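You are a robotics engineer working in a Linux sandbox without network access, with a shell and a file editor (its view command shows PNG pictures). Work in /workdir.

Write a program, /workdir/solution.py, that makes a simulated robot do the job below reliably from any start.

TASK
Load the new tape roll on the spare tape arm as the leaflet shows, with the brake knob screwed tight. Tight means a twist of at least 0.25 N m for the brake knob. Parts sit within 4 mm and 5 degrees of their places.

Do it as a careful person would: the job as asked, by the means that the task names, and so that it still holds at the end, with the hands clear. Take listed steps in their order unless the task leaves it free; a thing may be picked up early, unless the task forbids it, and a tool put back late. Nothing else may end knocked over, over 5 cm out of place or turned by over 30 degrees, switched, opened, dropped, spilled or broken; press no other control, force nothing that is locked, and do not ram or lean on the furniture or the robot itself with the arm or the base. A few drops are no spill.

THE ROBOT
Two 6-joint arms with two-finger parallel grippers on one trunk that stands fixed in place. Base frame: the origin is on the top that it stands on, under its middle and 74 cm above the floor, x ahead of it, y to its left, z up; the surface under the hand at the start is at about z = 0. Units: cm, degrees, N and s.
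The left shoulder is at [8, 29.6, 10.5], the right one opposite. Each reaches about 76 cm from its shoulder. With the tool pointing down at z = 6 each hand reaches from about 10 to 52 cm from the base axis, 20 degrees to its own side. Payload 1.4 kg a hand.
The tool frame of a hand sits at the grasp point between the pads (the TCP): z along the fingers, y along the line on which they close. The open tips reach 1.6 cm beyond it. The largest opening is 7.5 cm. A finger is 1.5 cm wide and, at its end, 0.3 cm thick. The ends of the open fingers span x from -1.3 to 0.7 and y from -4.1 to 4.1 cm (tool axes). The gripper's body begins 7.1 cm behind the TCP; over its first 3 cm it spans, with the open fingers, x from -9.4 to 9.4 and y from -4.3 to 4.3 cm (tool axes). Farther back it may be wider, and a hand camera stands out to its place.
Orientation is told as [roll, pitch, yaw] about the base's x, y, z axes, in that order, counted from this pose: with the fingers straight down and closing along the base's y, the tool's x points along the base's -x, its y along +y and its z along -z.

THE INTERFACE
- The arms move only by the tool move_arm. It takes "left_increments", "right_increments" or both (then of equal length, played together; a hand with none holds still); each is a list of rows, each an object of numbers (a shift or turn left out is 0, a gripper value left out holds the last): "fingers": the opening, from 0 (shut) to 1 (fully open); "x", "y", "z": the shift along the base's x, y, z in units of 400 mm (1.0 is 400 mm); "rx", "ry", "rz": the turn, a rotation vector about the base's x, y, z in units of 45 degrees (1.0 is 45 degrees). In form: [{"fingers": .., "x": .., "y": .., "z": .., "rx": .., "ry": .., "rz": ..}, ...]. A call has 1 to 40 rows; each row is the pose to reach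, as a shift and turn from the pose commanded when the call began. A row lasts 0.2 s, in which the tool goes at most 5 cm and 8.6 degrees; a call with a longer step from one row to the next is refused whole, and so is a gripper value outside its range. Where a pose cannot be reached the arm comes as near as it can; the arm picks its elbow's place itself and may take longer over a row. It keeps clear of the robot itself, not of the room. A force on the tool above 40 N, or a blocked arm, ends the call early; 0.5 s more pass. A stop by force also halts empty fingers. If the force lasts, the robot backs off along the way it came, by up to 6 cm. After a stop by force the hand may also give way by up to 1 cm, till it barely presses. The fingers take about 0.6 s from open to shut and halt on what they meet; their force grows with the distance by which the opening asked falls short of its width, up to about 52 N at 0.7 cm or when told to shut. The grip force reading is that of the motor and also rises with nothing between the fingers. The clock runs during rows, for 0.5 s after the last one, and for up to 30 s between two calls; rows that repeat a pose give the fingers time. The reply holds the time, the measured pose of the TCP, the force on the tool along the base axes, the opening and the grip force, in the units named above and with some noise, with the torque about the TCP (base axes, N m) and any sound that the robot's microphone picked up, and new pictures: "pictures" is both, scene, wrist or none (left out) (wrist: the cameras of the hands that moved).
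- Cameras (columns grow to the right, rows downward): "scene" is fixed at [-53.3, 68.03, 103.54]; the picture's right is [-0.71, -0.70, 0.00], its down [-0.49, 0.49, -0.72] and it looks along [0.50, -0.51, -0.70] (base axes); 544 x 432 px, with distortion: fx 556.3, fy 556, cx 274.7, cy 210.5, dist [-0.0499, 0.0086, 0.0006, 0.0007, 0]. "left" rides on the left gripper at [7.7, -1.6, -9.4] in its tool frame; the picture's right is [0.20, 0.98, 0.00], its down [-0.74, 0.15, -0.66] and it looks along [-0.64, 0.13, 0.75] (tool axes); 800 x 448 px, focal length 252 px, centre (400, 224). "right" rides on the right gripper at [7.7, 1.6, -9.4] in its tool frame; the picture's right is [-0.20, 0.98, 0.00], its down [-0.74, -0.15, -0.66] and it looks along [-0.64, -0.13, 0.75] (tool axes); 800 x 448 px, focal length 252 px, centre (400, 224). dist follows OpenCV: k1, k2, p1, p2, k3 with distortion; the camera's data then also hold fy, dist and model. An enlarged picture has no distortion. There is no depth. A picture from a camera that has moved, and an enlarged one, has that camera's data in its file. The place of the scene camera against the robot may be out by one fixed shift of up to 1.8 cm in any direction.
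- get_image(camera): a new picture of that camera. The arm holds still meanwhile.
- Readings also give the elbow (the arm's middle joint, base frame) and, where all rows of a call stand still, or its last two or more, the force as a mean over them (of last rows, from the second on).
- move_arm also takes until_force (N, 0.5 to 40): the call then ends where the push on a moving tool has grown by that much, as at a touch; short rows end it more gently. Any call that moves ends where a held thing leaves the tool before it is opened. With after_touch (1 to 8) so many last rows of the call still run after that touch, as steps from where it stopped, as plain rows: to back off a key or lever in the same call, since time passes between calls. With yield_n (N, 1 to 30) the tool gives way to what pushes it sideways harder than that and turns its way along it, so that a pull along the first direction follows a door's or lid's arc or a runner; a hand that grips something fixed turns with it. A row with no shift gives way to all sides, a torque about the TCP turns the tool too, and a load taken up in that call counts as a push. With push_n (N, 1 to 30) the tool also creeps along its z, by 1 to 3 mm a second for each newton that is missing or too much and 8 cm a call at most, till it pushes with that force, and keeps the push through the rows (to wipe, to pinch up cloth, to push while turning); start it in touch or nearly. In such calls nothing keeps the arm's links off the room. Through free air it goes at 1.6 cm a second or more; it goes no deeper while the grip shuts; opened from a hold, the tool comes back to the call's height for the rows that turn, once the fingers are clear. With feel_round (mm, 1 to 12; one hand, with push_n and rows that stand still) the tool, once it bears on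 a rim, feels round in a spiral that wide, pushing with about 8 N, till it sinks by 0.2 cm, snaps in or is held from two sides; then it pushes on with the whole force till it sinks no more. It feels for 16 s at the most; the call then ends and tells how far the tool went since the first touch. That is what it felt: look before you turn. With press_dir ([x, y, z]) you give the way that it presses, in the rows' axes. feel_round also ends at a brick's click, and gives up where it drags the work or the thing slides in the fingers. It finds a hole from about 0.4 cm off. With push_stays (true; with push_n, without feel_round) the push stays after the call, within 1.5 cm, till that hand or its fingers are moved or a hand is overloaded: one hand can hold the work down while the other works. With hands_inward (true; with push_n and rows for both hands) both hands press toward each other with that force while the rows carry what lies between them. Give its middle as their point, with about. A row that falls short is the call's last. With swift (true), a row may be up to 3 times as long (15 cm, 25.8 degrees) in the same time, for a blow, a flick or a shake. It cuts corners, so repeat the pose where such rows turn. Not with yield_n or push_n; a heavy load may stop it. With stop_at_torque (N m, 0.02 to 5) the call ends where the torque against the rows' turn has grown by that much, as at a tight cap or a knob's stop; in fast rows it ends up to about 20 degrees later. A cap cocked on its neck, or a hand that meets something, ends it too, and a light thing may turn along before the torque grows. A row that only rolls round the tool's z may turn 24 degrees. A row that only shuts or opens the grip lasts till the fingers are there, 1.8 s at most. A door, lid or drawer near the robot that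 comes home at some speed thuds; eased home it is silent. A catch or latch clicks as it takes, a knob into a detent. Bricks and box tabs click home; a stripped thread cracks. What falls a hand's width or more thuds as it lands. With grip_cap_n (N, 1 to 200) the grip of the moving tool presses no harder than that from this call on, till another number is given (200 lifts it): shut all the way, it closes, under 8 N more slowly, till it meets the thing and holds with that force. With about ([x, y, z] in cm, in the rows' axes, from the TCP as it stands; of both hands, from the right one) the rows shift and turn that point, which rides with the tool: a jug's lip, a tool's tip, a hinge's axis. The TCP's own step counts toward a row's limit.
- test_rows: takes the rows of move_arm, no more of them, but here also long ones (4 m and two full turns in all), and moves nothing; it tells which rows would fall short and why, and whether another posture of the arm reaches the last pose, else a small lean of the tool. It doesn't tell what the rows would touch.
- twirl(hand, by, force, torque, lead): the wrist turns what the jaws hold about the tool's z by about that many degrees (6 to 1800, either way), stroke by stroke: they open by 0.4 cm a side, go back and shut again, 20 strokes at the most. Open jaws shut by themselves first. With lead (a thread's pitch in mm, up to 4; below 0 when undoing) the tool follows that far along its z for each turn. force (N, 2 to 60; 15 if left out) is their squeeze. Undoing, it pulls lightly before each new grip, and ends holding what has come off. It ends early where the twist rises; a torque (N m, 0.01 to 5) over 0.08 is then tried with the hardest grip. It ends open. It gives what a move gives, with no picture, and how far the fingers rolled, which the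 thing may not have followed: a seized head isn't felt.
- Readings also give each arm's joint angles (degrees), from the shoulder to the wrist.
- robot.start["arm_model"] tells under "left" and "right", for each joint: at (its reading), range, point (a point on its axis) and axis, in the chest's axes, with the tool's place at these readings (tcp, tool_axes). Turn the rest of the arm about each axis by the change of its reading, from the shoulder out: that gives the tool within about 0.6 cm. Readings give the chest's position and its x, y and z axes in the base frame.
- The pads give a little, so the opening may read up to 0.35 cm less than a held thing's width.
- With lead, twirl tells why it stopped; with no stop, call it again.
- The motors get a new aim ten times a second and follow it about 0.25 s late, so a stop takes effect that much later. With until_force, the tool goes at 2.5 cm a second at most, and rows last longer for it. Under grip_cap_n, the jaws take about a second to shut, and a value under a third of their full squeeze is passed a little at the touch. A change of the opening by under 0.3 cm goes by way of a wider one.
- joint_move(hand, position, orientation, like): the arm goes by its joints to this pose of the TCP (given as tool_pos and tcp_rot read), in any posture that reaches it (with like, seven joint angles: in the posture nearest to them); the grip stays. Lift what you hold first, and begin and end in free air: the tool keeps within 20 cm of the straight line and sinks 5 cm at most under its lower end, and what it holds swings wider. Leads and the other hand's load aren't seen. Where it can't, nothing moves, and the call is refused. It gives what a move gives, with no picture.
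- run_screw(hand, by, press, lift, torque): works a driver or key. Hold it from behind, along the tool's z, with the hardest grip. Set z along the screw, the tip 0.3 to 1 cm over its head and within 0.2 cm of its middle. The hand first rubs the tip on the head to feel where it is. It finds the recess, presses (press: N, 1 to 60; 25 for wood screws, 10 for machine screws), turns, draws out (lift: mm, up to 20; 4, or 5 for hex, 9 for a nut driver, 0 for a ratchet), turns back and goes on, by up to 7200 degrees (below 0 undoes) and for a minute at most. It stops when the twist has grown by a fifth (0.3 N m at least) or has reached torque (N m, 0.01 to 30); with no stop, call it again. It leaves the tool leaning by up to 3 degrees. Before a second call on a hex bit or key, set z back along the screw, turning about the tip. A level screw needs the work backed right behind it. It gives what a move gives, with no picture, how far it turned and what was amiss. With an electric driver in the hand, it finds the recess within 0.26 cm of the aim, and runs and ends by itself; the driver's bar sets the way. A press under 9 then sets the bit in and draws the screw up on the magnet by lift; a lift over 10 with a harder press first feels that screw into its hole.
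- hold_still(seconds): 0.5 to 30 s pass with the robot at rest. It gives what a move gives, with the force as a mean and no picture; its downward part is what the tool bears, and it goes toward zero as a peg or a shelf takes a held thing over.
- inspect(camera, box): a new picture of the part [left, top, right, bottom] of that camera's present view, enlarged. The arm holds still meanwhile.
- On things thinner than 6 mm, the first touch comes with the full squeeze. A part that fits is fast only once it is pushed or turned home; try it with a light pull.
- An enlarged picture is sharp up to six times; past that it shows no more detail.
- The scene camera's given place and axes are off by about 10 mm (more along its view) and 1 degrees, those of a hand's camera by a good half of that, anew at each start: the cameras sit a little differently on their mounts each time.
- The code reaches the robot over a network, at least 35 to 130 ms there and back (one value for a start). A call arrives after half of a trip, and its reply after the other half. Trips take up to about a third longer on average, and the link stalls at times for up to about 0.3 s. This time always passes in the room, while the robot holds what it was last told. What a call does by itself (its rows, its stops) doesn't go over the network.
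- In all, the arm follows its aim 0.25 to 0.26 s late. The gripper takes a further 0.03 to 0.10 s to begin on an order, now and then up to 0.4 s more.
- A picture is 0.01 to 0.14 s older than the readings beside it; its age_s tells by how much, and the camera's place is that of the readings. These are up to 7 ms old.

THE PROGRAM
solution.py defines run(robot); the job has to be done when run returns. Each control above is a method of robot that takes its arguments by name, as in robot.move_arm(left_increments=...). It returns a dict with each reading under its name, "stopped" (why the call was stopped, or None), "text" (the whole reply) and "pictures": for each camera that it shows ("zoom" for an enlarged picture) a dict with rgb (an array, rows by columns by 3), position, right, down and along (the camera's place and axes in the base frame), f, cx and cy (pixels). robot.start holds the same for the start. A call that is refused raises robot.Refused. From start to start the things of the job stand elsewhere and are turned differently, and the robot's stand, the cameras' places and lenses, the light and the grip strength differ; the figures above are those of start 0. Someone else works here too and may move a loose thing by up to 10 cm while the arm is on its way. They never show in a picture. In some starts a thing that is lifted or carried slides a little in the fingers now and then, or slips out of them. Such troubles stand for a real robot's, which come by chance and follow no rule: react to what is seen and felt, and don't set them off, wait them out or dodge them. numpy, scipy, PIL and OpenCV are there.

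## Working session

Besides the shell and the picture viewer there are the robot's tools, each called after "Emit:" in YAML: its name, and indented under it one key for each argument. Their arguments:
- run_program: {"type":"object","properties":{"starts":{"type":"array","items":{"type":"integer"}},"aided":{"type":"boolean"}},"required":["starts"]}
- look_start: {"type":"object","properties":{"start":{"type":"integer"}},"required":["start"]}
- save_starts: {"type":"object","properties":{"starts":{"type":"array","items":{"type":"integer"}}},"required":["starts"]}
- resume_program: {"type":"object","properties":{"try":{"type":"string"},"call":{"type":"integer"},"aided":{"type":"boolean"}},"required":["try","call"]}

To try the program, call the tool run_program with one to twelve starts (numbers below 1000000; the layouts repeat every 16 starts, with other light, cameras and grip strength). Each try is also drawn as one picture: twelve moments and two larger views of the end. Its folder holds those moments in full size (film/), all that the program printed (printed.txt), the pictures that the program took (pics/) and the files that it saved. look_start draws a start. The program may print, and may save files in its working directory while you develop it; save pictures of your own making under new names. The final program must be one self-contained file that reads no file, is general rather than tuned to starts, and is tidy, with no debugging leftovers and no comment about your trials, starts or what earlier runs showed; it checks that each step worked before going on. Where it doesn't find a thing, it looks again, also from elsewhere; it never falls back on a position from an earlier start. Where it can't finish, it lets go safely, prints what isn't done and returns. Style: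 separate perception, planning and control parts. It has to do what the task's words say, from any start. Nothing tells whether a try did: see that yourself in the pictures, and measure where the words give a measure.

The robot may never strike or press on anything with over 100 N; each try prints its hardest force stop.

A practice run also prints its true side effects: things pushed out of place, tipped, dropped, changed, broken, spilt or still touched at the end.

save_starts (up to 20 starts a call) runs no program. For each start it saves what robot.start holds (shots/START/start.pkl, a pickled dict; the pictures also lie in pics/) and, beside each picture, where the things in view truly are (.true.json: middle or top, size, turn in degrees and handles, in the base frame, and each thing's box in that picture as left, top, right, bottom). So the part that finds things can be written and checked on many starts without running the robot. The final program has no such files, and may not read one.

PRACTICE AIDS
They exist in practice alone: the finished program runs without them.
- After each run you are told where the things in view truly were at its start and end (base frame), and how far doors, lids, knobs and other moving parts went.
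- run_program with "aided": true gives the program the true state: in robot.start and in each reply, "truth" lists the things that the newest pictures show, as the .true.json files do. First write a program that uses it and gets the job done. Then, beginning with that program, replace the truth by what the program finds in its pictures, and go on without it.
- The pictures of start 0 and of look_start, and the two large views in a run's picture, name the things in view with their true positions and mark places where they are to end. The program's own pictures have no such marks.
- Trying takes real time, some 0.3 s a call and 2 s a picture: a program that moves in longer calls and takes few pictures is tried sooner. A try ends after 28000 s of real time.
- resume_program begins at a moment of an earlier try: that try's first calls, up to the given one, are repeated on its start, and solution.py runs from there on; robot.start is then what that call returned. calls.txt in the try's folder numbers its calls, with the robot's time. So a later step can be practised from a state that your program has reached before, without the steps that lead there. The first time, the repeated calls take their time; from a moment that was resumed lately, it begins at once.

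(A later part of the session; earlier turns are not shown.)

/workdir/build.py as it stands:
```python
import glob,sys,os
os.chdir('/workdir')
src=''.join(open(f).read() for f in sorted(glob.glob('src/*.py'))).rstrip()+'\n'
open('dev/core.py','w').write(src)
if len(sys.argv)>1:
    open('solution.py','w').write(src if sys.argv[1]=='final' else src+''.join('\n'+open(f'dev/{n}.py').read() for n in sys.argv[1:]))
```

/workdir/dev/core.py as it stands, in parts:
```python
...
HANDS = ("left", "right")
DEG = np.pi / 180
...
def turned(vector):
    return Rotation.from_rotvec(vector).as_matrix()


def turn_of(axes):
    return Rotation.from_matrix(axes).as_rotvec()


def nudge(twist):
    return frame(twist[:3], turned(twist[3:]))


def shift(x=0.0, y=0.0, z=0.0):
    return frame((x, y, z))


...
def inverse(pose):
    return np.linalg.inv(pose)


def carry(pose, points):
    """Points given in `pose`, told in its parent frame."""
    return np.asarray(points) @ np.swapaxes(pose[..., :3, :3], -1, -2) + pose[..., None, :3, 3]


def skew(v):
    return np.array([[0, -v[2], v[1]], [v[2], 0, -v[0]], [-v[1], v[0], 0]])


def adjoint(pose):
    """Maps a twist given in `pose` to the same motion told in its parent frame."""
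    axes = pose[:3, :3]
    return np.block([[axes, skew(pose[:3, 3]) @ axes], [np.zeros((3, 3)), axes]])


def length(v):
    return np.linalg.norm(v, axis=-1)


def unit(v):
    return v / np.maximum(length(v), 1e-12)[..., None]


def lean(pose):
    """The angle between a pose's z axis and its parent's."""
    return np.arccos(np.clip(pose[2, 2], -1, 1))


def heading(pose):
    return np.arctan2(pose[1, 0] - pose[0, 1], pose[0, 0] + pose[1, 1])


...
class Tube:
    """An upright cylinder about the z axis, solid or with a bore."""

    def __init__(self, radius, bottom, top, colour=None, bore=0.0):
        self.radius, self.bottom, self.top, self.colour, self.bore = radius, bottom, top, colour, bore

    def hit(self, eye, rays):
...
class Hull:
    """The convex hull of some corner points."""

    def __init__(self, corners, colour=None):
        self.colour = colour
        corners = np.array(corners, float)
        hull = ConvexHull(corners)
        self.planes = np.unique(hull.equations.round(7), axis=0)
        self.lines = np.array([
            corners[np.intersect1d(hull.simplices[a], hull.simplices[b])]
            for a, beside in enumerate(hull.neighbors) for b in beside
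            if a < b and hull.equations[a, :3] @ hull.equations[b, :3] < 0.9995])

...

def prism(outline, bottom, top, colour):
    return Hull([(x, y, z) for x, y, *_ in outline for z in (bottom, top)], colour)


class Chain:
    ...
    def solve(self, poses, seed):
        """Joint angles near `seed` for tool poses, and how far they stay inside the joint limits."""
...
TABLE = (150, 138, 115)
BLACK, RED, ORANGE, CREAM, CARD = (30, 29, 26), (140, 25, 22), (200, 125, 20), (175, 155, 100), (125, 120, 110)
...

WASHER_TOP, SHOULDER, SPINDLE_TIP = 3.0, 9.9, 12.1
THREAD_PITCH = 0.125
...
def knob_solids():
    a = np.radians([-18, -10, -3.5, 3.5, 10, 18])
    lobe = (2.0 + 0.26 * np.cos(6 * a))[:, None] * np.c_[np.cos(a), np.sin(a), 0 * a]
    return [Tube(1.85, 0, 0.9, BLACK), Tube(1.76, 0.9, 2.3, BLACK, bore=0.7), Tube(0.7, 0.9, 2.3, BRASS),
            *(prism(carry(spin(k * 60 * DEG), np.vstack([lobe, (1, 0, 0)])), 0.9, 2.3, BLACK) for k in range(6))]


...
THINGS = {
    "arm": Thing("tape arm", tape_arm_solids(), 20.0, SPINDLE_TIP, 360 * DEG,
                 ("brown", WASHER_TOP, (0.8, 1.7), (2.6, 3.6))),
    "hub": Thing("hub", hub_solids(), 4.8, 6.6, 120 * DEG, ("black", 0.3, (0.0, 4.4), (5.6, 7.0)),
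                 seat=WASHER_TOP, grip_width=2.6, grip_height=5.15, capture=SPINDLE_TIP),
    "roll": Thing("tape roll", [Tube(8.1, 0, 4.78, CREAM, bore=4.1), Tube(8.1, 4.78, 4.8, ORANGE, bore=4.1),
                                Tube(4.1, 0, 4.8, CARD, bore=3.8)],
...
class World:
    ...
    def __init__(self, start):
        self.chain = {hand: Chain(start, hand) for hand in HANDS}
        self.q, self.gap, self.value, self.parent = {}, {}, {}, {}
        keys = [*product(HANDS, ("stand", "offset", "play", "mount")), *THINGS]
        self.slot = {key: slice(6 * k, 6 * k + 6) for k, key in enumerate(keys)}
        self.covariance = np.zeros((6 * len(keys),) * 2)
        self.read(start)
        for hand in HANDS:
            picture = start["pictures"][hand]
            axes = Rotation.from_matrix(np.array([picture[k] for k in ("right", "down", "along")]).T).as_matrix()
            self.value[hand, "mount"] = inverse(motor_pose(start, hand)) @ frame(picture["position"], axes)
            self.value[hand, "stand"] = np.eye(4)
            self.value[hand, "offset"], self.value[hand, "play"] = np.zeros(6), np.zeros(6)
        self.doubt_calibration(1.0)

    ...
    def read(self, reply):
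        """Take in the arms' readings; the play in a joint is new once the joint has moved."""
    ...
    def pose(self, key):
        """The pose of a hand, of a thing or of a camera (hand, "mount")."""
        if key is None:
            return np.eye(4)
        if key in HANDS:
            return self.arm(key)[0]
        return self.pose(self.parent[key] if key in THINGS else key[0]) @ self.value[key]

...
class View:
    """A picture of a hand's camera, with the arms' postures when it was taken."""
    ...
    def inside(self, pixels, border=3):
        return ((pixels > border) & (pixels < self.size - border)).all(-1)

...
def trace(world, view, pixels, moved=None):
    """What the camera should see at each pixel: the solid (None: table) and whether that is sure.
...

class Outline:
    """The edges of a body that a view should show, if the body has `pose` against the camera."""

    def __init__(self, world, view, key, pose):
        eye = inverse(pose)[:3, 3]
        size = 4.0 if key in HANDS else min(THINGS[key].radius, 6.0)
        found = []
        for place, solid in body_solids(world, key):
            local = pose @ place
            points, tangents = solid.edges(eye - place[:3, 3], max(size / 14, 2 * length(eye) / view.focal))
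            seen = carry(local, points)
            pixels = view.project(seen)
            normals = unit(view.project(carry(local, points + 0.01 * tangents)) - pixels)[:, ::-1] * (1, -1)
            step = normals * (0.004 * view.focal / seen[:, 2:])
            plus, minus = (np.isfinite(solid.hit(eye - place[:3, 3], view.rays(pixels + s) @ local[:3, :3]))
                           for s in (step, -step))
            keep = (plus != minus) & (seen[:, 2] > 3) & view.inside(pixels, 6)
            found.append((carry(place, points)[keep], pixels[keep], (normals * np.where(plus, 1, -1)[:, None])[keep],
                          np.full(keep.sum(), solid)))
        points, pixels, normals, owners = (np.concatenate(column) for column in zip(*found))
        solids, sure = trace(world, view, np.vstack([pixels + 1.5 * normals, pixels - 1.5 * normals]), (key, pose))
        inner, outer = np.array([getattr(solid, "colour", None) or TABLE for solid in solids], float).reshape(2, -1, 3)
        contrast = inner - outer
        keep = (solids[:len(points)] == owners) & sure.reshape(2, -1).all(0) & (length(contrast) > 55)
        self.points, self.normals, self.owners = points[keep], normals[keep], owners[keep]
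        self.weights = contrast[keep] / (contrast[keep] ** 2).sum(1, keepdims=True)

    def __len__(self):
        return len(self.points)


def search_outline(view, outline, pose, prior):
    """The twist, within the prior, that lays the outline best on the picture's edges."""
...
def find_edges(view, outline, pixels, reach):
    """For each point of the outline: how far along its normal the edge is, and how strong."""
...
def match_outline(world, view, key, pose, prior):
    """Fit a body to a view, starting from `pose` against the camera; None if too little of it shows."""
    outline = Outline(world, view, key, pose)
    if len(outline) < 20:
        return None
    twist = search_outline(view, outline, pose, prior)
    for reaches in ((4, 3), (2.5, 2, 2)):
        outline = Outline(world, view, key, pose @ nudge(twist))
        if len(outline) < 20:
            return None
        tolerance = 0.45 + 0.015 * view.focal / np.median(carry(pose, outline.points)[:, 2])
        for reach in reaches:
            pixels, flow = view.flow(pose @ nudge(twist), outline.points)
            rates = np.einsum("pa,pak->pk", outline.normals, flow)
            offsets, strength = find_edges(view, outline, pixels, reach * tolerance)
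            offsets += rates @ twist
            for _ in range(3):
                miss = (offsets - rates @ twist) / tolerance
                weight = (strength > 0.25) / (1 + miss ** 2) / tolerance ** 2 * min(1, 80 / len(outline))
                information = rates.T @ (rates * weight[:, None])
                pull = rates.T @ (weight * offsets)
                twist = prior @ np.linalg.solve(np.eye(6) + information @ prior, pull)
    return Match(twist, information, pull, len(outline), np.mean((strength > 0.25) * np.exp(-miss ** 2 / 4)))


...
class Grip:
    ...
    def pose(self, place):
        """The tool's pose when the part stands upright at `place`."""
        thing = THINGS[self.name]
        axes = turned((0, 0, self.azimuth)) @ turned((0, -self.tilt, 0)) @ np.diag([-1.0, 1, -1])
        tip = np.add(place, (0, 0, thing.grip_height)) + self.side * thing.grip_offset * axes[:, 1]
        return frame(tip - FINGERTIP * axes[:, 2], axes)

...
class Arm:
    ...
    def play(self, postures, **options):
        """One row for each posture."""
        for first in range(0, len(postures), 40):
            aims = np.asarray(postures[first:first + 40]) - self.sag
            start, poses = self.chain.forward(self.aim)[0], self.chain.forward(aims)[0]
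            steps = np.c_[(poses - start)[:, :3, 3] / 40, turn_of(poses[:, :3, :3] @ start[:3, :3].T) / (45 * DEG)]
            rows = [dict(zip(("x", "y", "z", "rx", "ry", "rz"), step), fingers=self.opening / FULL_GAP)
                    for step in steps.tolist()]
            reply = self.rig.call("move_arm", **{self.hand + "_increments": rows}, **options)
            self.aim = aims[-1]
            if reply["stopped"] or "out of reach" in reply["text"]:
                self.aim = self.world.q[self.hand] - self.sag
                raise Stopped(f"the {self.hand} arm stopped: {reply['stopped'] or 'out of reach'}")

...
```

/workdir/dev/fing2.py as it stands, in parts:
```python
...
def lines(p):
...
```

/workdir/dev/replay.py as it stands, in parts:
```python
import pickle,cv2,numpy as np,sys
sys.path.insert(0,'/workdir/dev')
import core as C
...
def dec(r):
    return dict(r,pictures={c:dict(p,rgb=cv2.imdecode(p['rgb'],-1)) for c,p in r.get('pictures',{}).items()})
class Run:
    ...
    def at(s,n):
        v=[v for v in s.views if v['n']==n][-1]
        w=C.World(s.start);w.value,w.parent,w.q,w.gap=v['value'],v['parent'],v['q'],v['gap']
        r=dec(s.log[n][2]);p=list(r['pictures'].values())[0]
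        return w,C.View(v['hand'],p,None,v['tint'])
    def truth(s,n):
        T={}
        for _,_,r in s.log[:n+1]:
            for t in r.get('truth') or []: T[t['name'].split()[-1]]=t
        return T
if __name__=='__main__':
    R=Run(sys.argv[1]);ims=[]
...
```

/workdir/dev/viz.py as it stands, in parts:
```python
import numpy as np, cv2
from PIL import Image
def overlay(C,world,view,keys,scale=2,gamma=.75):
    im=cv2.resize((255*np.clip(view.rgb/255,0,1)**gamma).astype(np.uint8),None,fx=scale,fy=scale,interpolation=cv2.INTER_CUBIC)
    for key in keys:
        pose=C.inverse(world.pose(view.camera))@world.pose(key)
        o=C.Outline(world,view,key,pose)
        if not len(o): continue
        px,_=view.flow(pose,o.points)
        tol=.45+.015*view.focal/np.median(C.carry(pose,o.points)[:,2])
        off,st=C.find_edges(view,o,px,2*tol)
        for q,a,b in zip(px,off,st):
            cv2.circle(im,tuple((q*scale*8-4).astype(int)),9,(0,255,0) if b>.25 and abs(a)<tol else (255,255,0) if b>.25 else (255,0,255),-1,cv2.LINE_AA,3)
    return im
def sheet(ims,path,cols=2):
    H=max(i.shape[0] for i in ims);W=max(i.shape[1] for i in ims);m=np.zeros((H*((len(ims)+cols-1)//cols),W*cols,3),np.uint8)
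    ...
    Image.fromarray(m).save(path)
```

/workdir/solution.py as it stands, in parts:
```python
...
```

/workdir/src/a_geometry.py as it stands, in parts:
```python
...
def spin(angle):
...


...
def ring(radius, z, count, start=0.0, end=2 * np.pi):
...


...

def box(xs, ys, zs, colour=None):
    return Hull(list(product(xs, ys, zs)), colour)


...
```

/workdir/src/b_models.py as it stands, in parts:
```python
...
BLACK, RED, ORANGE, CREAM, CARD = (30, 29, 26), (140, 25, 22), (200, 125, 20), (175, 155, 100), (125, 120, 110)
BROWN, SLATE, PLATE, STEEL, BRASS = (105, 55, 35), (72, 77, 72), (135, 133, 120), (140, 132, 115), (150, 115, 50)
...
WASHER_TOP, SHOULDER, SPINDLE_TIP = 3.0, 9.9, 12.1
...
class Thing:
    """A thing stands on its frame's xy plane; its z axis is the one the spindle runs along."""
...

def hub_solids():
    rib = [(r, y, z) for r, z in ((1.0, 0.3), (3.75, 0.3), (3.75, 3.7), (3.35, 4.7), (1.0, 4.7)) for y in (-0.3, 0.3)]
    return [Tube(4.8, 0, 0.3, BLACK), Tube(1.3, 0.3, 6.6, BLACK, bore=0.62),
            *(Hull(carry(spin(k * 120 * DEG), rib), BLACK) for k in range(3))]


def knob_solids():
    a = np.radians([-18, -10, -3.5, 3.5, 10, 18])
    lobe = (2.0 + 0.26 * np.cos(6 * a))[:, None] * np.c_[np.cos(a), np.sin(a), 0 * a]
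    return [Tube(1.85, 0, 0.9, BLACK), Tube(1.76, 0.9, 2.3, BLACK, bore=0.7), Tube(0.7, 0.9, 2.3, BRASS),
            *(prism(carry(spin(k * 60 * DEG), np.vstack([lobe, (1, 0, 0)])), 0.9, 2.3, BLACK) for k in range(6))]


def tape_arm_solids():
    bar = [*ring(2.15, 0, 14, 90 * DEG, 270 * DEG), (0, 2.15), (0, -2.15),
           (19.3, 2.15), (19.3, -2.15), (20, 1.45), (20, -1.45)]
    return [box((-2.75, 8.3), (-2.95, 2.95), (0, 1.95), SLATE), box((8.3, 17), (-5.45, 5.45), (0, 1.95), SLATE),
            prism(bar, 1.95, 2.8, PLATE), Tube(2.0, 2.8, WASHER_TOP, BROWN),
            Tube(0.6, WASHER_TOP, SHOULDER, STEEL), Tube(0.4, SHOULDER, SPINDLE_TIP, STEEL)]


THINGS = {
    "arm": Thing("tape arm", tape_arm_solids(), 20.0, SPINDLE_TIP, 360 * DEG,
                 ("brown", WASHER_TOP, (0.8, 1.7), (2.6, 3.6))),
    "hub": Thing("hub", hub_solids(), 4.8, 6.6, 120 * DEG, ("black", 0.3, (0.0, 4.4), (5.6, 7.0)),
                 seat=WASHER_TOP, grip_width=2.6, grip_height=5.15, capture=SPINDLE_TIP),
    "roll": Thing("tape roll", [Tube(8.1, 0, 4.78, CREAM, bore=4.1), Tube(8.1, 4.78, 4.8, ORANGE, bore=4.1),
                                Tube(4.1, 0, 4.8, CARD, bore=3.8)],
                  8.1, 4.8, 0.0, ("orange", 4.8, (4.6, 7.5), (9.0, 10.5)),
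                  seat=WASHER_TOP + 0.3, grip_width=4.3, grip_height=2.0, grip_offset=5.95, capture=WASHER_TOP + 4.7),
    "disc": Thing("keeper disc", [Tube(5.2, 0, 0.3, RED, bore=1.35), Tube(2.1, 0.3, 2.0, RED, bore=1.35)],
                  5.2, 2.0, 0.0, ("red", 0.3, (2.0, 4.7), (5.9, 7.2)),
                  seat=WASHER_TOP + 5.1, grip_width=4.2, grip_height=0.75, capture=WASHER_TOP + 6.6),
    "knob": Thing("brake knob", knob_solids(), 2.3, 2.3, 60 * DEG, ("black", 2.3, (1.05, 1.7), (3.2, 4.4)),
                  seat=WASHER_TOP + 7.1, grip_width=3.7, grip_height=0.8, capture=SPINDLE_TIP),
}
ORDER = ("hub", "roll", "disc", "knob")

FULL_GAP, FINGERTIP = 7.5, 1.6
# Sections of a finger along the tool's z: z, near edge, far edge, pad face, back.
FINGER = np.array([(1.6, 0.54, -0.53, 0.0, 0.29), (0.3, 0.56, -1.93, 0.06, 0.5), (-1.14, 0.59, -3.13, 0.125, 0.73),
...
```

```bash
cd /workdir && export OMP_NUM_THREADS=1 && python - <<'EOF'
import re
p='src/a_geometry.py';s=open(p).read()
s=s.replace('''    def __init__(self, radius, bottom, top, colour=None, bore=0.0):
        self.radius, self.bottom, self.top, self.colour, self.bore = radius, bottom, top, colour, bore
''','''    def __init__(self, radius, bottom, top, colour=None, bore=0.0, bevel=0.0):
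        self.radius, self.bottom, self.top, self.bore = radius, bottom, top, bore
        self.colour, self.bevel = colour, bevel
''')
s=s.replace('''    def __init__(self, corners, colour=None):
        self.colour = colour
''','''    def __init__(self, corners, colour=None, bevel=0.0):
        self.colour, self.bevel = colour, bevel
''')
s=s.replace('''def prism(outline, bottom, top, colour):
    return Hull([(x, y, z) for x, y, *_ in outline for z in (bottom, top)], colour)''','''def prism(outline, bottom, top, colour, bevel=0.0):
    return Hull([(x, y, z) for x, y, *_ in outline for z in (bottom, top)], colour, bevel)''')
open(p,'w').write(s)
p='src/c_perception.py';s=open(p).read()
old=s[s.index("            keep = (plus != minus) & (seen[:, 2] > 3)"):s.index("    def __len__(self):")]
new='''            keep = (plus != minus) & (seen[:, 2] > 3) & view.inside(pixels, 6)
            inward = np.where(plus, 1, -1)[:, None]
            into = inward * unit(np.cross(tangents, points + place[:3, 3] - eye))
            points = points + into * solid.bevel * (np.abs(into[:, 2]) + length(into[:, :2]) - 1)[:, None]
            found.append((carry(place, points)[keep], pixels[keep], (inward * normals)[keep], np.full(keep.sum(), solid)))
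        points, pixels, normals, owners = (np.concatenate(column) for column in zip(*found))
        solids, sure = trace(world, view, np.vstack([pixels + 1.5 * normals, pixels - 1.5 * normals]), (key, pose))
        inner, outer = np.array([getattr(solid, "colour", None) or TABLE for solid in solids], float).reshape(2, -1, 3)
        contrast, shading = inner - outer, unit(inner + outer)
        keep = (solids[:len(points)] == owners) & sure.reshape(2, -1).all(0) & (length(contrast) > 55)
        self.points, self.normals, self.owners = points[keep], normals[keep], owners[keep]
        # Where the hue tells the two sides apart, a mere change of brightness counts for little.
        weights = (contrast - SHADE * shading * (contrast * shading).sum(1, keepdims=True))[keep]
        self.weights = weights / (weights * contrast[keep]).sum(1, keepdims=True)

'''
s=s.replace(old,new).replace("class Outline:","SHADE = 0.85\n\n\nclass Outline:")
open(p,'w').write(s)
p='src/b_models.py';s=open(p).read()
s=s.replace("WASHER_TOP, SHOULDER, SPINDLE_TIP = 3.0, 9.9, 12.1","WASHER_TOP, SHOULDER, SPINDLE_TIP = 3.1, 9.9, 12.1")
s=s.replace("(2.0 + 0.26 * np.cos(6 * a))","(2.1 + 0.28 * np.cos(6 * a))").replace("0.9, 2.3, BLACK) for k in range(6))]","0.9, 2.3, BLACK, 0.3) for k in range(6))]")
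s=s.replace("Tube(8.1, 0, 4.78, CREAM, bore=4.1), Tube(8.1, 4.78, 4.8, ORANGE, bore=4.1)","Tube(8.1, 0, 4.78, CREAM, bore=4.1), Tube(8.05, 4.78, 4.8, ORANGE, bore=4.1)")
open(p,'w').write(s)
EOF
python build.py
cat > dev/dims.py <<'EOF'
import sys;sys.path.insert(0,'/workdir/dev')
from replay import *
from core import *
np.set_printoptions(precision=3,suppress=True,linewidth=200)
def group(name,i):
    if name=='hub' and i>=2: return name,2
    if name=='knob' and i>=3: return name,3
    return name,i
def collect(d,spy):
    R=Run(d);obs=[];cams={};poses={};moved={'left':0,'right':0};lastmove={}
    for n,(c,k,r) in enumerate(R.log):
        for h in HANDS:
            if h+'_increments' in k: moved[h]=n
        lastmove[n]=dict(moved)
    tints={h:np.median([v['tint']*np.ones(3) for v in R.views if v['hand']==h and v['n']<24],0) for h in HANDS}
    for n in sorted({v['n'] for v in R.views if v['n']>24}):
        if not R.log[n][2].get('pictures'): continue
        w,v=R.at(n);T=R.truth(n);h=v.hand
        v=View(h,list(dec(R.log[n][2])['pictures'].values())[0],None,tints[h])
        F=shift(31,spy)@inverse(shift(*w.pose('arm')[:2,3]))
        ck=(d,h,lastmove[n][h]);cams.setdefault(ck,F@w.pose(v.camera))
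        for name,par in w.parent.items():
            P=F@w.pose(name)
            pk=(d,name,par,lastmove[n][par] if par in HANDS else tuple(T[name]['centre']) if name in T else 0)
            rel=inverse(w.pose(v.camera))@w.pose(name)
            if rel[2,3]<3 or length(rel[:3,3])>45: continue
            m=match_outline(w,v,name,rel,np.diag(np.r_[[.15]*3,[1*DEG]*3]**2))
            if not m or m.quality<.35: continue
            rel=rel@nudge(m.twist);o=Outline(w,v,name,rel)
            if len(o)<20: continue
            px,_=v.flow(rel,o.points);tol=.45+.015*v.focal/np.median(carry(rel,o.points)[:,2])
            off,st=find_edges(v,o,px,5*tol);ok=st>.3
            idx=np.array([THINGS[name].solids.index(s) for s in o.owners])
            obs.append(dict(ck=ck,pk=pk,name=name,v=View(h,dict(f=v.focal,cx=v.centre[0],cy=v.centre[1],rgb=np.zeros((2,2,3))),None),p=o.points[ok],n=o.normals[ok],px=(px+o.normals*off[:,None])[ok],idx=idx[ok],tol=tol,q=m.quality,call=n))
            if pk not in poses:
                c=np.array(T[name]['centre']) if name!='arm' else np.array([31,spy,THINGS[name].height/2])
                poses[pk]=[P,c,par]
    return obs,cams,poses
if __name__=='__main__':
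    obs,cams,poses=[],{},{}
    for a in sys.argv[1:]:
        d,y=a.split(':');o,c,p=collect(d,float(y));obs+=o;cams.update(c);poses.update(p)
    for name in THINGS: print(name,'quality',np.percentile([o['q'] for o in obs if o['name']==name],[10,50,90]))
    groups=sorted({group(o['name'],i) for o in obs for i in set(o['idx'])})
    col={};N=0
    for k in [*cams,*poses]: col[k]=N;N+=6
    for g in groups: col[g]=N;N+=5
    dims=np.zeros(N)
    for it in range(12):
        H=np.zeros((N,N));b=np.zeros(N);res=[];cnt={}
        for o in obs:
            rel=inverse(cams[o['ck']])@poses[o['pk']][0];p=o['p']
            px,flow=o['v'].flow(rel,p);J=np.einsum('pa,pak->pk',o['n'],flow)
            gs=sorted({group(o['name'],i) for i in o['idx']});D=np.zeros((len(p),5*len(gs)))
            into=unit(J[:,:3]);gain=length(J[:,:3])
            for i in set(o['idx']):
                s=THINGS[o['name']].solids[i];m=o['idx']==i;c=5*gs.index(group(o['name'],i));cnt[group(o['name'],i)]=cnt.get(group(o['name'],i),0)+m.sum()
                if isinstance(s,Tube): lo,hi=s.bottom,s.top;inner=length(p[m,:2])<(s.radius+s.bore)/2-1e-6 if s.bore else np.zeros(m.sum(),bool)
                else: lo,hi=s.lines[...,2].min(),s.lines[...,2].max();inner=np.zeros(m.sum(),bool)
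                rad=-length(J[m,:2])
                D[m,c]=rad*~inner;D[m,c+4]=-rad*inner
                e=min(.13,(hi-lo)*.45)
                D[m,c+1]=J[m,2]*(p[m,2]<lo+e);D[m,c+2]=J[m,2]*(p[m,2]>hi-e)
                D[m,c+3]=gain[m]*(np.abs(into[m,2])+length(into[m,:2])-1)
            cols=np.r_[col[o['ck']]+np.arange(6),col[o['pk']]+np.arange(6),np.concatenate([col[g]+np.arange(5) for g in gs])]
            A=np.c_[-J@adjoint(inverse(rel)),J,D]
            r=((o['px']-px)*o['n']).sum(1)-D@dims[cols[12:]]
            sc=o['tol']*max(1,30/2**it);wt=1/(1+(r/sc)**2)/sc**2*min(1,80/len(p));res.append(r/o['tol'])
            H[np.ix_(cols,cols)]+=A.T@(A*wt[:,None]);b[cols]+=A.T@(wt*r)
        for k in cams: H[col[k]+np.arange(6),col[k]+np.arange(6)]+=1/np.r_[[1.]*3,[3*DEG]*3]**2
        for k,(P,c,par) in poses.items():
            s=slice(col[k],col[k]+6);h=THINGS[k[1]].height/2
            A=P[:3,:3]@np.c_[np.eye(3),-skew((0,0,h))];r=c-carry(P,[(0,0,h)])[0]
            wt=1/np.array([.035]*3 if k[1]!='arm' else [.1,.1,.001])**2
            if par is None: r[2]=-P[2,3];wt[2]=1e5
            H[s,s]+=A.T@(A*wt[:,None]);b[s]+=A.T@(wt*r)
            t=turn_of(P[:3,:3].T@turned((0,0,heading(P))))
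            wt=1/np.r_[[1]*3,[(3 if par in HANDS else .3 if par else .02)*DEG]*2,3*DEG]**2
            H[s,s]+=np.diag(wt);b[s]+=wt*np.r_[0,0,0,t]
        for g in groups:
            i=col[g]+np.arange(5);sol=THINGS[g[0]].solids[g[1]];lo=sol.bottom if isinstance(sol,Tube) else sol.lines[...,2].min()
            wt=1/np.array([.1,.1 if lo>0 else .003,.1,.1,.1])**2;H[i,i]+=wt;b[i]-=wt*dims[i]
        x=np.linalg.solve(H,b)
        for k in cams: cams[k]=cams[k]@nudge(x[col[k]:col[k]+6])
        for k in poses: poses[k][0]=poses[k][0]@nudge(x[col[k]:col[k]+6])
        dims+=x
    print('median miss',np.median(np.abs(np.concatenate(res))))
    sd=np.sqrt(np.diag(np.linalg.inv(H)))
    for g in groups:
        s=THINGS[g[0]].solids[g[1]];i=col[g]+np.arange(5)
        base=np.array([s.radius,s.bottom,s.top,s.bevel,s.bore] if isinstance(s,Tube) else [0,s.lines[...,2].min(),s.lines[...,2].max(),s.bevel,0])
        print(g,cnt[g],'r,bottom,top,bevel,bore',base+dims[i],'d',dims[i],'sd',sd[i].round(2))
    for k,(P,c,par) in poses.items():
        if par=='arm' or k[1]=='arm': print(k,P[:3,3],round(lean(P)/DEG,1),round(heading(P)/DEG,1))
EOF
time python dev/dims.py 009_start6:0
```

```text
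arm quality [0.509 0.674 0.806]
hub quality [0.554 0.804 0.919]
roll quality [0.553 0.799 0.982]
disc quality [0.629 0.809 0.983]
knob quality [0.651 0.803 0.885]
median miss 0.3802487352178968
('arm', np.int64(0)) 274 r,bottom,top,bevel,bore [0.031 0.    1.93  0.34  0.   ] d [ 0.031  0.    -0.02   0.34   0.   ] sd [0.01 0.   0.03 0.03 0.1 ]
('arm', np.int64(1)) 1006 r,bottom,top,bevel,bore [-0.05   0.     2.013  0.268  0.   ] d [-0.05   0.     0.063  0.268  0.   ] sd [0.01 0.   0.02 0.03 0.1 ]
('arm', np.int64(2)) 1219 r,bottom,top,bevel,bore [0.031 1.945 2.851 0.235 0.   ] d [ 0.031 -0.005  0.051  0.235  0.   ] sd [0.01 0.02 0.02 0.03 0.1 ]
('arm', np.int64(3)) 196 r,bottom,top,bevel,bore [2.046 2.868 3.111 0.064 0.   ] d [0.046 0.068 0.011 0.064 0.   ] sd [0.01 0.04 0.04 0.07 0.1 ]
('arm', np.int64(4)) 93 r,bottom,top,bevel,bore [0.596 3.131 9.785 0.069 0.   ] d [-0.004  0.031 -0.115  0.069  0.   ] sd [0.01 0.08 0.05 0.07 0.1 ]
('arm', np.int64(5)) 209 r,bottom,top,bevel,bore [ 0.398  9.464 12.14   0.09   0.   ] d [-0.002 -0.436  0.04   0.09   0.   ] sd [0.   0.03 0.03 0.05 0.1 ]
('disc', np.int64(0)) 2237 r,bottom,top,bevel,bore [ 5.214 -0.     0.418  0.087  1.35 ] d [ 0.014 -0.     0.118  0.087  0.   ] sd [0.01 0.   0.02 0.01 0.1 ]
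('disc', np.int64(1)) 215 r,bottom,top,bevel,bore [2.085 0.3   2.041 0.082 1.41 ] d [-0.015  0.     0.041  0.082  0.06 ] sd [0.01 0.1  0.02 0.05 0.01]
('hub', np.int64(0)) 1438 r,bottom,top,bevel,bore [ 4.778 -0.001  0.288 -0.035  0.   ] d [-0.022 -0.001 -0.012 -0.035  0.   ] sd [0.   0.   0.02 0.02 0.1 ]
('hub', np.int64(1)) 275 r,bottom,top,bevel,bore [1.287 0.3   6.531 0.064 0.62 ] d [-0.013  0.    -0.069  0.064  0.   ] sd [0.   0.1  0.02 0.04 0.1 ]
('hub', 2) 277 r,bottom,top,bevel,bore [-0.021  0.3    4.813 -0.006  0.   ] d [-0.021  0.     0.113 -0.006  0.   ] sd [0.   0.1  0.01 0.02 0.1 ]
('knob', np.int64(0)) 741 r,bottom,top,bevel,bore [1.903 0.001 0.9   0.123 0.   ] d [ 0.053  0.001 -0.     0.123  0.   ] sd [0.   0.   0.1  0.02 0.1 ]
('knob', np.int64(1)) 137 r,bottom,top,bevel,bore [1.856 0.9   2.287 0.002 0.7  ] d [ 0.096  0.    -0.013  0.002  0.   ] sd [0.02 0.1  0.03 0.08 0.1 ]
('knob', np.int64(2)) 197 r,bottom,top,bevel,bore [ 0.673  0.9    2.337 -0.031  0.   ] d [-0.027  0.     0.037 -0.031  0.   ] sd [0.01 0.1  0.02 0.04 0.1 ]
('knob', 3) 1279 r,bottom,top,bevel,bore [0.043 0.838 2.41  0.395 0.   ] d [ 0.043 -0.062  0.11   0.095  0.   ] sd [0.   0.01 0.01 0.02 0.1 ]
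('roll', np.int64(0)) 227 r,bottom,top,bevel,bore [ 8.127 -0.     4.742  0.041  4.1  ] d [ 0.027 -0.    -0.038  0.041  0.   ] sd [0.01 0.   0.1  0.03 0.1 ]
('roll', np.int64(1)) 3938 r,bottom,top,bevel,bore [8.05  4.744 4.812 0.056 4.165] d [ 0.    -0.036  0.012  0.056  0.065] sd [0.01 0.01 0.01 0.01 0.01]
('roll', np.int64(2)) 358 r,bottom,top,bevel,bore [ 4.144  0.     4.645 -0.246  3.839] d [ 0.044  0.    -0.155 -0.246  0.039] sd [0.01 0.   0.02 0.03 0.01]
('009_start6', 'arm', None, 0) [30.901 -0.026 -0.   ] 0.0 -0.4
('009_start6', 'hub', 'arm', (31.1, 0.0, 6.4)) [31.087 -0.031  3.119] 0.2 60.4
('009_start6', 'roll', 'arm', (31.1, 0.0, 5.9)) [31.044 -0.071  3.534] 0.3 -31.4
('009_start6', 'hub', 'arm', (31.0, 0.0, 6.4)) [31.046 -0.052  3.115] 0.2 64.0
('009_start6', 'disc', 'arm', (31.0, 0.1, 9.3)) [30.937  0.052  8.325] 0.3 84.2
real	0m29.593s
user	0m22.633s
sys	0m5.256s
```

```bash
cd /workdir && export OMP_NUM_THREADS=1 && python - <<'EOF'
import sys;sys.path.insert(0,'dev')
from replay import *
R=Run('009_start6')
print([(v['n'],v['hand'][0],round(v['focal']/251.6,1)) for v in R.views if v['key']=='arm' and v['n']<100])
EOF
python dev/replay.py 009_start6 tmp/a.png 45 46 51 52 2>&1 | tail -n 3
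```

```text
[(22, 'r', 1.0), (22, 'l', 1.0), (22, 'l', 1.0), (22, 'l', 1.0), (22, 'l', 1.0), (22, 'r', 1.0), (22, 'r', 1.0), (22, 'r', 1.0), (22, 'r', 1.0), (22, 'l', 1.0), (22, 'l', 1.0), (22, 'l', 1.0), (22, 'l', 1.0), (22, 'r', 1.0), (22, 'r', 1.0), (22, 'r', 1.0), (22, 'r', 1.0), (26, 'l', 1.0), (41, 'r', 1.0), (45, 'l', 3.3), (46, 'r', 5.1), (51, 'l', 3.1), (52, 'r', 5.1), (57, 'l', 3.1), (58, 'r', 5.1), (85, 'r', 1.0)]
```

View /workdir/tmp/a.png

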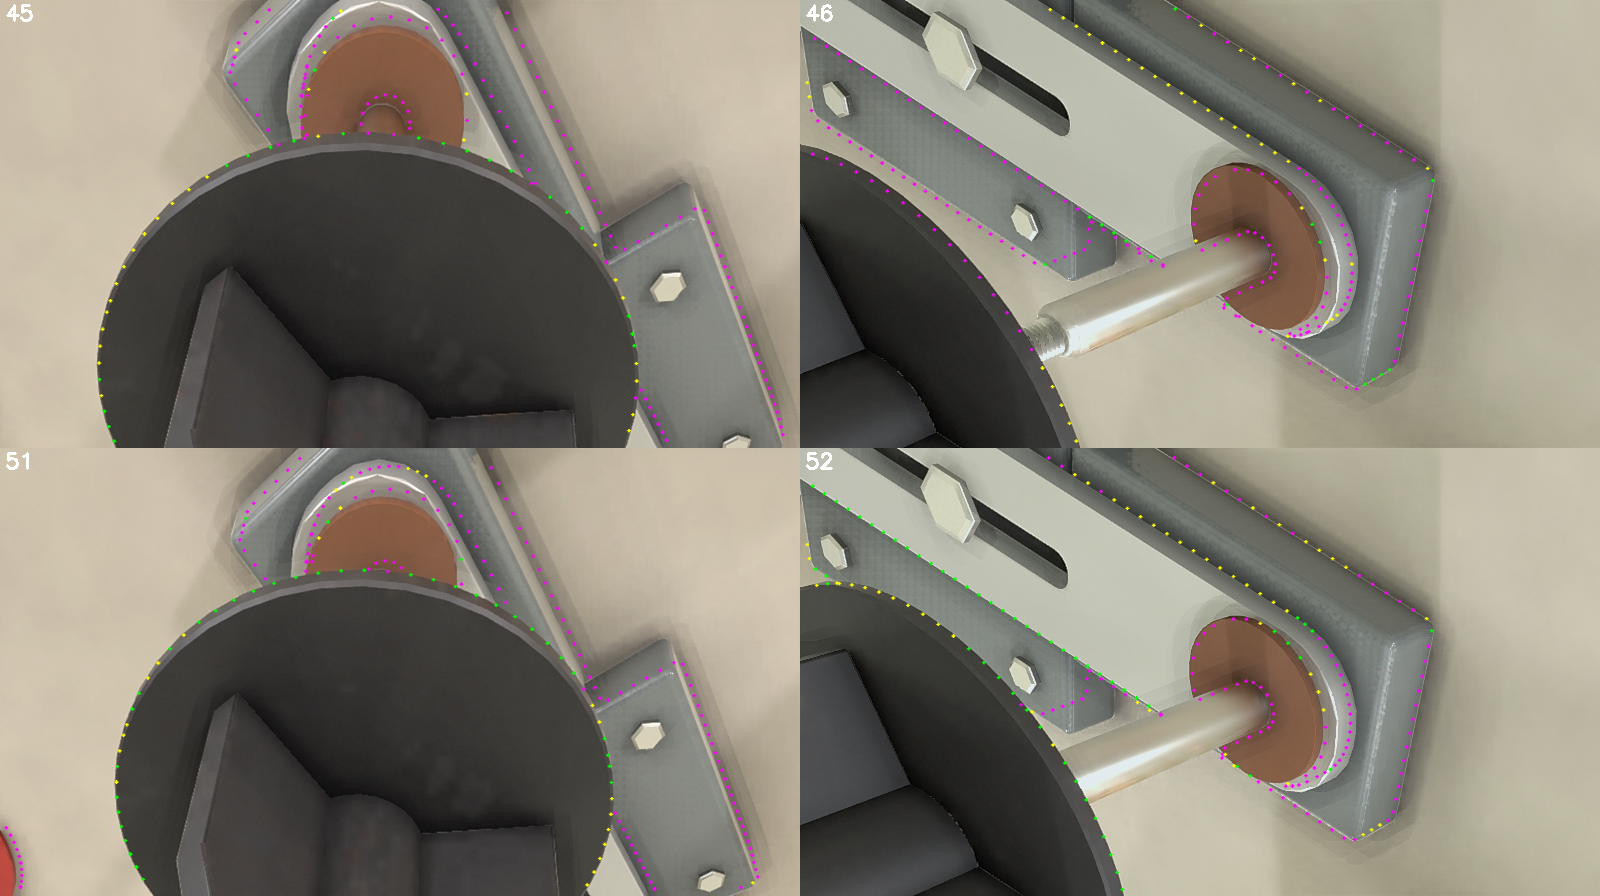

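```bash
cd /workdir && export OMP_NUM_THREADS=1 && python - <<'EOF'
p='src/b_models.py';s=open(p).read()
a=s.index("def hub_solids():");b=s.index("ORDER = (")
s=s[:a]+'''def hub_solids():
    rib = [(r, y, z) for r, z in ((1.0, 0.3), (3.73, 0.3), (3.73, 3.8), (3.33, 4.8), (1.0, 4.8)) for y in (-0.29, 0.29)]
    return [Tube(4.79, 0, 0.32, BLACK), Tube(1.29, 0.32, 6.56, BLACK, bore=0.62, bevel=0.08),
            *(Hull(carry(spin(k * 120 * DEG), rib), BLACK) for k in range(3))]


def roll_solids():
    return [Tube(8.11, 0, 4.76, CREAM, bore=4.15), Tube(8.05, 4.76, 4.8, ORANGE, bore=4.15, bevel=0.04),
            Tube(4.15, 0, 4.78, CARD, bore=3.82)]


def disc_solids():
    return [Tube(5.2, 0, 0.4, RED, bore=1.4, bevel=0.06), Tube(2.1, 0.4, 2.0, RED, bore=1.4, bevel=0.06)]


def knob_solids():
    a = np.radians([-18, -10, -3.5, 3.5, 10, 18])
    lobe = np.vstack([(2.14 + 0.28 * np.cos(6 * a))[:, None] * np.c_[np.cos(a), np.sin(a), 0 * a], (1, 0, 0)])
    return [Tube(1.9, 0, 0.85, BLACK, bevel=0.12), Tube(1.86, 0.85, 2.35, BLACK, bore=0.68, bevel=0.15),
            Tube(0.68, 0.85, 2.35, BRASS),
            *(prism(carry(spin(k * 60 * DEG), lobe), 0.85, 2.35, BLACK, 0.3) for k in range(6))]


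def tape_arm_solids():
    bar = [*ring(2.2, 0, 14, 90 * DEG, 270 * DEG), (0, 2.2), (0, -2.2), (19.3, 2.2), (19.3, -2.2), (20, 1.5), (20, -1.5)]
    return [box((-2.8, 8.0), (-3, 3), (0, 2), SLATE, 0.3), box((8.0, 17), (-5.5, 5.5), (0, 2), SLATE, 0.3),
            prism(bar, 2, 2.8, PLATE, 0.15), Tube(2.02, 2.8, WASHER_TOP, BROWN, bevel=0.04),
            Tube(0.6, WASHER_TOP, SHOULDER, STEEL, bevel=0.1), Tube(0.4, SHOULDER, SPINDLE_TIP, STEEL, bevel=0.15)]


THINGS = {
    "arm": Thing("tape arm", tape_arm_solids(), 20.0, SPINDLE_TIP, 360 * DEG,
                 ("brown", WASHER_TOP, (0.8, 1.7), (2.6, 3.6))),
    "hub": Thing("hub", hub_solids(), 4.8, 6.6, 120 * DEG, ("black", 0.3, (0.0, 4.4), (5.6, 7.0)),
                 seat=WASHER_TOP, grip_width=2.55, grip_height=5.15, capture=SPINDLE_TIP),
    "roll": Thing("tape roll", roll_solids(), 8.1, 4.8, 0.0, ("orange", 4.8, (4.6, 7.5), (9.0, 10.5)),
                  seat=WASHER_TOP + 0.4, grip_width=4.4, grip_height=2.0, grip_offset=5.95, capture=WASHER_TOP + 4.8),
    "disc": Thing("keeper disc", disc_solids(), 5.2, 2.0, 0.0, ("red", 0.4, (2.0, 4.7), (5.9, 7.2)),
                  seat=WASHER_TOP + 5.2, grip_width=4.1, grip_height=0.75, capture=WASHER_TOP + 6.6),
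    "knob": Thing("brake knob", knob_solids(), 2.4, 2.35, 60 * DEG, ("black", 2.35, (1.05, 1.7), (3.2, 4.4)),
                  seat=WASHER_TOP + 7.2, grip_width=4.55, grip_height=0.7, capture=SPINDLE_TIP),
}
'''+s[b:]
s=s.replace("3.1, 9.9, 12.1","3.1, 9.7, 12.1")
open(p,'w').write(s)
p='src/a_geometry.py';s=open(p).read()
s=s.replace('''def box(xs, ys, zs, colour=None):
    return Hull(list(product(xs, ys, zs)), colour)''','''def box(xs, ys, zs, colour=None, bevel=0.0):
    return Hull(list(product(xs, ys, zs)), colour, bevel)''')
open(p,'w').write(s)
p='dev/dims.py';s=open(p).read()
s=s.replace("""                e=min(.13""","""                if o['name']=='arm' and i<3:
                    xs=s.lines[...,0];ys=s.lines[...,1].max()
                    D[m,c]=J[m,1]*np.sign(p[m,1])*(np.abs(p[m,1])>ys-.15)
                    D[m,c+4]=J[m,0]*(p[m,0]<(xs.min()+.15 if i<2 else 0))
                e=min(.13""").replace("""                D[m,c+2]=J""","XX")
s=s.replace("""                D[m,c+3]=gain""","""                if o['name']=='arm' and i<3: D[m,c+1]=J[m,0]*(p[m,0]>xs.max()-(.15 if i<2 else .8))
                D[m,c+3]=gain""").replace(".1 if lo>0 else .003",".1 if lo>0 or g[0]=='arm' else .003")
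s=s.replace("np.diag(np.r_[[.15]*3,[1*DEG]*3]**2)","np.diag(np.r_[[.25]*3,[1*DEG]*3]**2)")
s=s.replace("for n in sorted({v['n'] for v in R.views if v['n']>24}):","for n in sorted({v['n'] for v in R.views}):")
s=s.replace("        if not R.log[n][2].get('pictures'): continue","        if not R.log[n][2].get('pictures') or n<23: continue")
open(p,'w').write(s)
EOF
python build.py; python dev/dims.py 009_start6:0 | sed 's/np.int64//'
```

```text
arm quality [0.488 0.684 0.853]
hub quality [0.613 0.842 0.938]
roll quality [0.601 0.927 0.988]
disc quality [0.69  0.832 0.975]
knob quality [0.776 0.827 0.882]
median miss 0.3479215110348435
('arm', (0)) 306 r,bottom,top,bevel,bore [-0.126  0.     2.004  0.145 -0.117] d [-0.126  0.     0.004 -0.155 -0.117] sd [0.01 0.1  0.02 0.03 0.01]
('arm', (1)) 1019 r,bottom,top,bevel,bore [-0.111 -0.08   2.001  0.233 -0.103] d [-0.111 -0.08   0.001 -0.067 -0.103] sd [0.01 0.02 0.02 0.03 0.02]
('arm', (2)) 1207 r,bottom,top,bevel,bore [-0.085  2.     2.8    0.028 -0.232] d [-0.085  0.    -0.    -0.122 -0.232] sd [0.   0.1  0.02 0.02 0.01]
('arm', (3)) 192 r,bottom,top,bevel,bore [1.987 2.752 3.109 0.054 0.   ] d [-0.033 -0.048  0.009  0.014  0.   ] sd [0.01 0.04 0.04 0.07 0.1 ]
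('arm', (4)) 101 r,bottom,top,bevel,bore [0.601 3.084 9.616 0.152 0.   ] d [ 0.001 -0.016 -0.084  0.052  0.   ] sd [0.01 0.08 0.04 0.06 0.1 ]
('arm', (5)) 238 r,bottom,top,bevel,bore [ 0.398  9.436 12.252  0.325  0.   ] d [-0.002 -0.264  0.152  0.175  0.   ] sd [0.   0.03 0.02 0.04 0.1 ]
('disc', (0)) 2331 r,bottom,top,bevel,bore [ 5.195 -0.     0.439  0.102  1.4  ] d [-0.005 -0.     0.039  0.042  0.   ] sd [0.01 0.   0.01 0.01 0.1 ]
('disc', (1)) 231 r,bottom,top,bevel,bore [2.086 0.4   2.054 0.118 1.383] d [-0.014  0.     0.054  0.058 -0.017] sd [0.01 0.1  0.02 0.04 0.01]
('hub', (0)) 1430 r,bottom,top,bevel,bore [ 4.781 -0.001  0.298 -0.013  0.   ] d [-0.009 -0.001 -0.022 -0.013  0.   ] sd [0.   0.   0.02 0.02 0.1 ]
('hub', (1)) 284 r,bottom,top,bevel,bore [1.284 0.32  6.566 0.12  0.62 ] d [-0.006  0.     0.006  0.04   0.   ] sd [0.   0.1  0.02 0.04 0.1 ]
('hub', 2) 336 r,bottom,top,bevel,bore [-0.004  0.3    4.889  0.079  0.   ] d [-0.004  0.     0.089  0.079  0.   ] sd [0.   0.1  0.01 0.02 0.1 ]
('knob', (0)) 708 r,bottom,top,bevel,bore [1.898 0.001 0.85  0.136 0.   ] d [-0.002  0.001  0.     0.016  0.   ] sd [0.   0.   0.1  0.02 0.1 ]
('knob', (1)) 166 r,bottom,top,bevel,bore [1.9   0.826 2.313 0.126 0.68 ] d [ 0.04  -0.024 -0.037 -0.024  0.   ] sd [0.01 0.09 0.03 0.07 0.1 ]
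('knob', (2)) 180 r,bottom,top,bevel,bore [ 0.669  0.85   2.35  -0.004  0.   ] d [-0.011  0.    -0.    -0.004  0.   ] sd [0.01 0.1  0.02 0.04 0.1 ]
('knob', 3) 1252 r,bottom,top,bevel,bore [-0.005  0.814  2.426  0.424  0.   ] d [-0.005 -0.036  0.076  0.124  0.   ] sd [0.   0.01 0.01 0.02 0.1 ]
('roll', (0)) 243 r,bottom,top,bevel,bore [ 8.104 -0.001  4.727  0.022  4.15 ] d [-0.006 -0.001 -0.033  0.022  0.   ] sd [0.01 0.   0.04 0.03 0.1 ]
('roll', (1)) 3831 r,bottom,top,bevel,bore [8.028 4.733 4.812 0.066 4.155] d [-0.022 -0.027  0.012  0.026  0.005] sd [0.01 0.01 0.01 0.01 0.01]
('roll', (2)) 346 r,bottom,top,bevel,bore [ 4.134  0.     4.659 -0.218  3.83 ] d [-0.016  0.    -0.121 -0.218  0.01 ] sd [0.01 0.   0.02 0.03 0.01]
('009_start6', 'arm', None, 0) [30.984 -0.018 -0.001] 0.0 -0.1
('009_start6', 'hub', 'arm', (31.1, 0.0, 6.4)) [31.05  -0.021  3.118] 0.1 61.0
('009_start6', 'roll', 'arm', (31.1, 0.0, 5.9)) [31.108 -0.058  3.549] 0.2 -30.3
('009_start6', 'hub', 'arm', (31.0, 0.0, 6.4)) [31.05  -0.021  3.148] 0.3 63.3
('009_start6', 'disc', 'arm', (31.0, 0.1, 9.3)) [31.006  0.054  8.313] 0.2 83.6
```

```bash
cd /workdir && export OMP_NUM_THREADS=1 && python - <<'EOF'
p='src/b_models.py';s=open(p).read()
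s=s.replace("bar = [*ring(2.2, 0, 14, 90 * DEG, 270 * DEG), (0, 2.2), (0, -2.2), (19.3, 2.2), (19.3, -2.2), (20, 1.5), (20, -1.5)]",
"bar = [*(ring(2.12, 0, 14, 90 * DEG, 270 * DEG) - (0.3, 0, 0)), (19.3, 2.1), (19.3, -2.1), (20, 1.4), (20, -1.4)]")
s=s.replace("box((-2.8, 8.0), (-3, 3), (0, 2), SLATE, 0.3), box((8.0, 17), (-5.5, 5.5), (0, 2), SLATE, 0.3)","box((-2.9, 7.9), (-2.9, 2.9), (0, 2), SLATE, 0.2), box((7.9, 16.9), (-5.4, 5.4), (0, 2), SLATE, 0.2)")
s=s.replace("prism(bar, 2, 2.8, PLATE, 0.15), Tube(2.02,","prism(bar, 2, 2.8, PLATE, 0.06), Tube(2.0,")
s=s.replace("3.1, 9.7, 12.1","3.1, 9.6, 12.2").replace("STEEL, bevel=0.15)","STEEL, bevel=0.25)")
s=s.replace("(3.73, 3.8), (3.33, 4.8), (1.0, 4.8)","(3.73, 3.85), (3.33, 4.85), (1.0, 4.85)").replace("Tube(4.79, 0, 0.32, BLACK), Tube(1.29, 0.32, 6.56, BLACK, bore=0.62, bevel=0.08)","Tube(4.78, 0, 0.3, BLACK), Tube(1.29, 0.3, 6.57, BLACK, bore=0.62, bevel=0.1)")
s=s.replace("Tube(8.11, 0, 4.76, CREAM, bore=4.15), Tube(8.05, 4.76, 4.8, ORANGE, bore=4.15, bevel=0.04)","Tube(8.1, 0, 4.74, CREAM, bore=4.15), Tube(8.03, 4.74, 4.8, ORANGE, bore=4.15, bevel=0.05)").replace("Tube(4.15, 0, 4.78, CARD, bore=3.82)","Tube(4.15, 0, 4.76, CARD, bore=3.82)")
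s=s.replace("Tube(1.86, 0.85, 2.35, BLACK, bore=0.68, bevel=0.15)","Tube(1.88, 0.85, 2.35, BLACK, bore=0.68, bevel=0.15)").replace("0.85, 2.35, BLACK, 0.3) for","0.82, 2.38, BLACK, 0.35) for")
open(p,'w').write(s)
EOF
python build.py; python dev/dims.py 009_start6:0 | sed 's/np.int64//' | grep -v "^('\(disc\|hub\|roll\|knob\)'" 
cat > dev/refit.py <<'EOF'
import sys;sys.path.insert(0,'/workdir/dev')
from replay import *
from core import *
R=Run(sys.argv[1]);ims=[]
for a in sys.argv[3:]:
    n,key=a.split(':');w,v=R.at(int(n));rel=inverse(w.pose(v.camera))@w.pose(key)
    m=match_outline(w,v,key,rel,np.diag(np.r_[[.3]*3,[1*DEG]*3]**2));w.value[key]=w.value[key]@nudge(m.twist)
    im=overlay(C,w,v,[key],1);cv2.putText(im,f'{a} q{m.quality:.2f}',(5,20),0,.7,(255,255,255),2);ims.append(im)
sheet(ims,sys.argv[2])
EOF
python dev/refit.py 009_start6 tmp/a.png 45:arm 46:arm 41:arm 85:arm 183:disc 221:disc
```

```text
arm quality [0.552 0.705 0.828]
hub quality [0.634 0.853 0.954]
roll quality [0.603 0.904 0.985]
disc quality [0.694 0.832 0.975]
knob quality [0.746 0.811 0.86 ]
median miss 0.35433092478539496
('arm', (0)) 321 r,bottom,top,bevel,bore [-0.045  0.     1.986  0.12  -0.021] d [-0.045  0.    -0.014 -0.08  -0.021] sd [0.01 0.1  0.02 0.02 0.01]
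('arm', (1)) 990 r,bottom,top,bevel,bore [-0.022 -0.011  1.996  0.223 -0.059] d [-0.022 -0.011 -0.004  0.023 -0.059] sd [0.01 0.02 0.02 0.03 0.02]
('arm', (2)) 1333 r,bottom,top,bevel,bore [-0.004  2.     2.791 -0.007 -0.068] d [-0.004  0.    -0.009 -0.067 -0.068] sd [0.   0.1  0.02 0.02 0.01]
('arm', (3)) 250 r,bottom,top,bevel,bore [1.988 2.737 3.074 0.039 0.   ] d [-0.012 -0.063 -0.026 -0.001  0.   ] sd [0.01 0.04 0.03 0.06 0.1 ]
('arm', (4)) 112 r,bottom,top,bevel,bore [0.602 3.069 9.549 0.053 0.   ] d [ 0.002 -0.031 -0.051 -0.047  0.   ] sd [0.01 0.05 0.04 0.06 0.1 ]
('arm', (5)) 262 r,bottom,top,bevel,bore [ 0.398  9.431 12.264  0.371  0.   ] d [-0.002 -0.169  0.064  0.121  0.   ] sd [0.   0.02 0.02 0.04 0.1 ]
('009_start6', 'arm', None, 0) [30.994 -0.021  0.   ] 0.0 0.0
('009_start6', 'hub', 'arm', (31.1, 0.0, 6.4)) [31.053 -0.027  3.118] 0.0 61.0
('009_start6', 'roll', 'arm', (31.1, 0.0, 5.9)) [31.109 -0.061  3.55 ] 0.2 -29.9
('009_start6', 'hub', 'arm', (31.0, 0.0, 6.4)) [31.05  -0.022  3.152] 0.4 63.3
('009_start6', 'disc', 'arm', (31.0, 0.1, 9.3)) [31.01   0.048  8.313] 0.1 83.7
```

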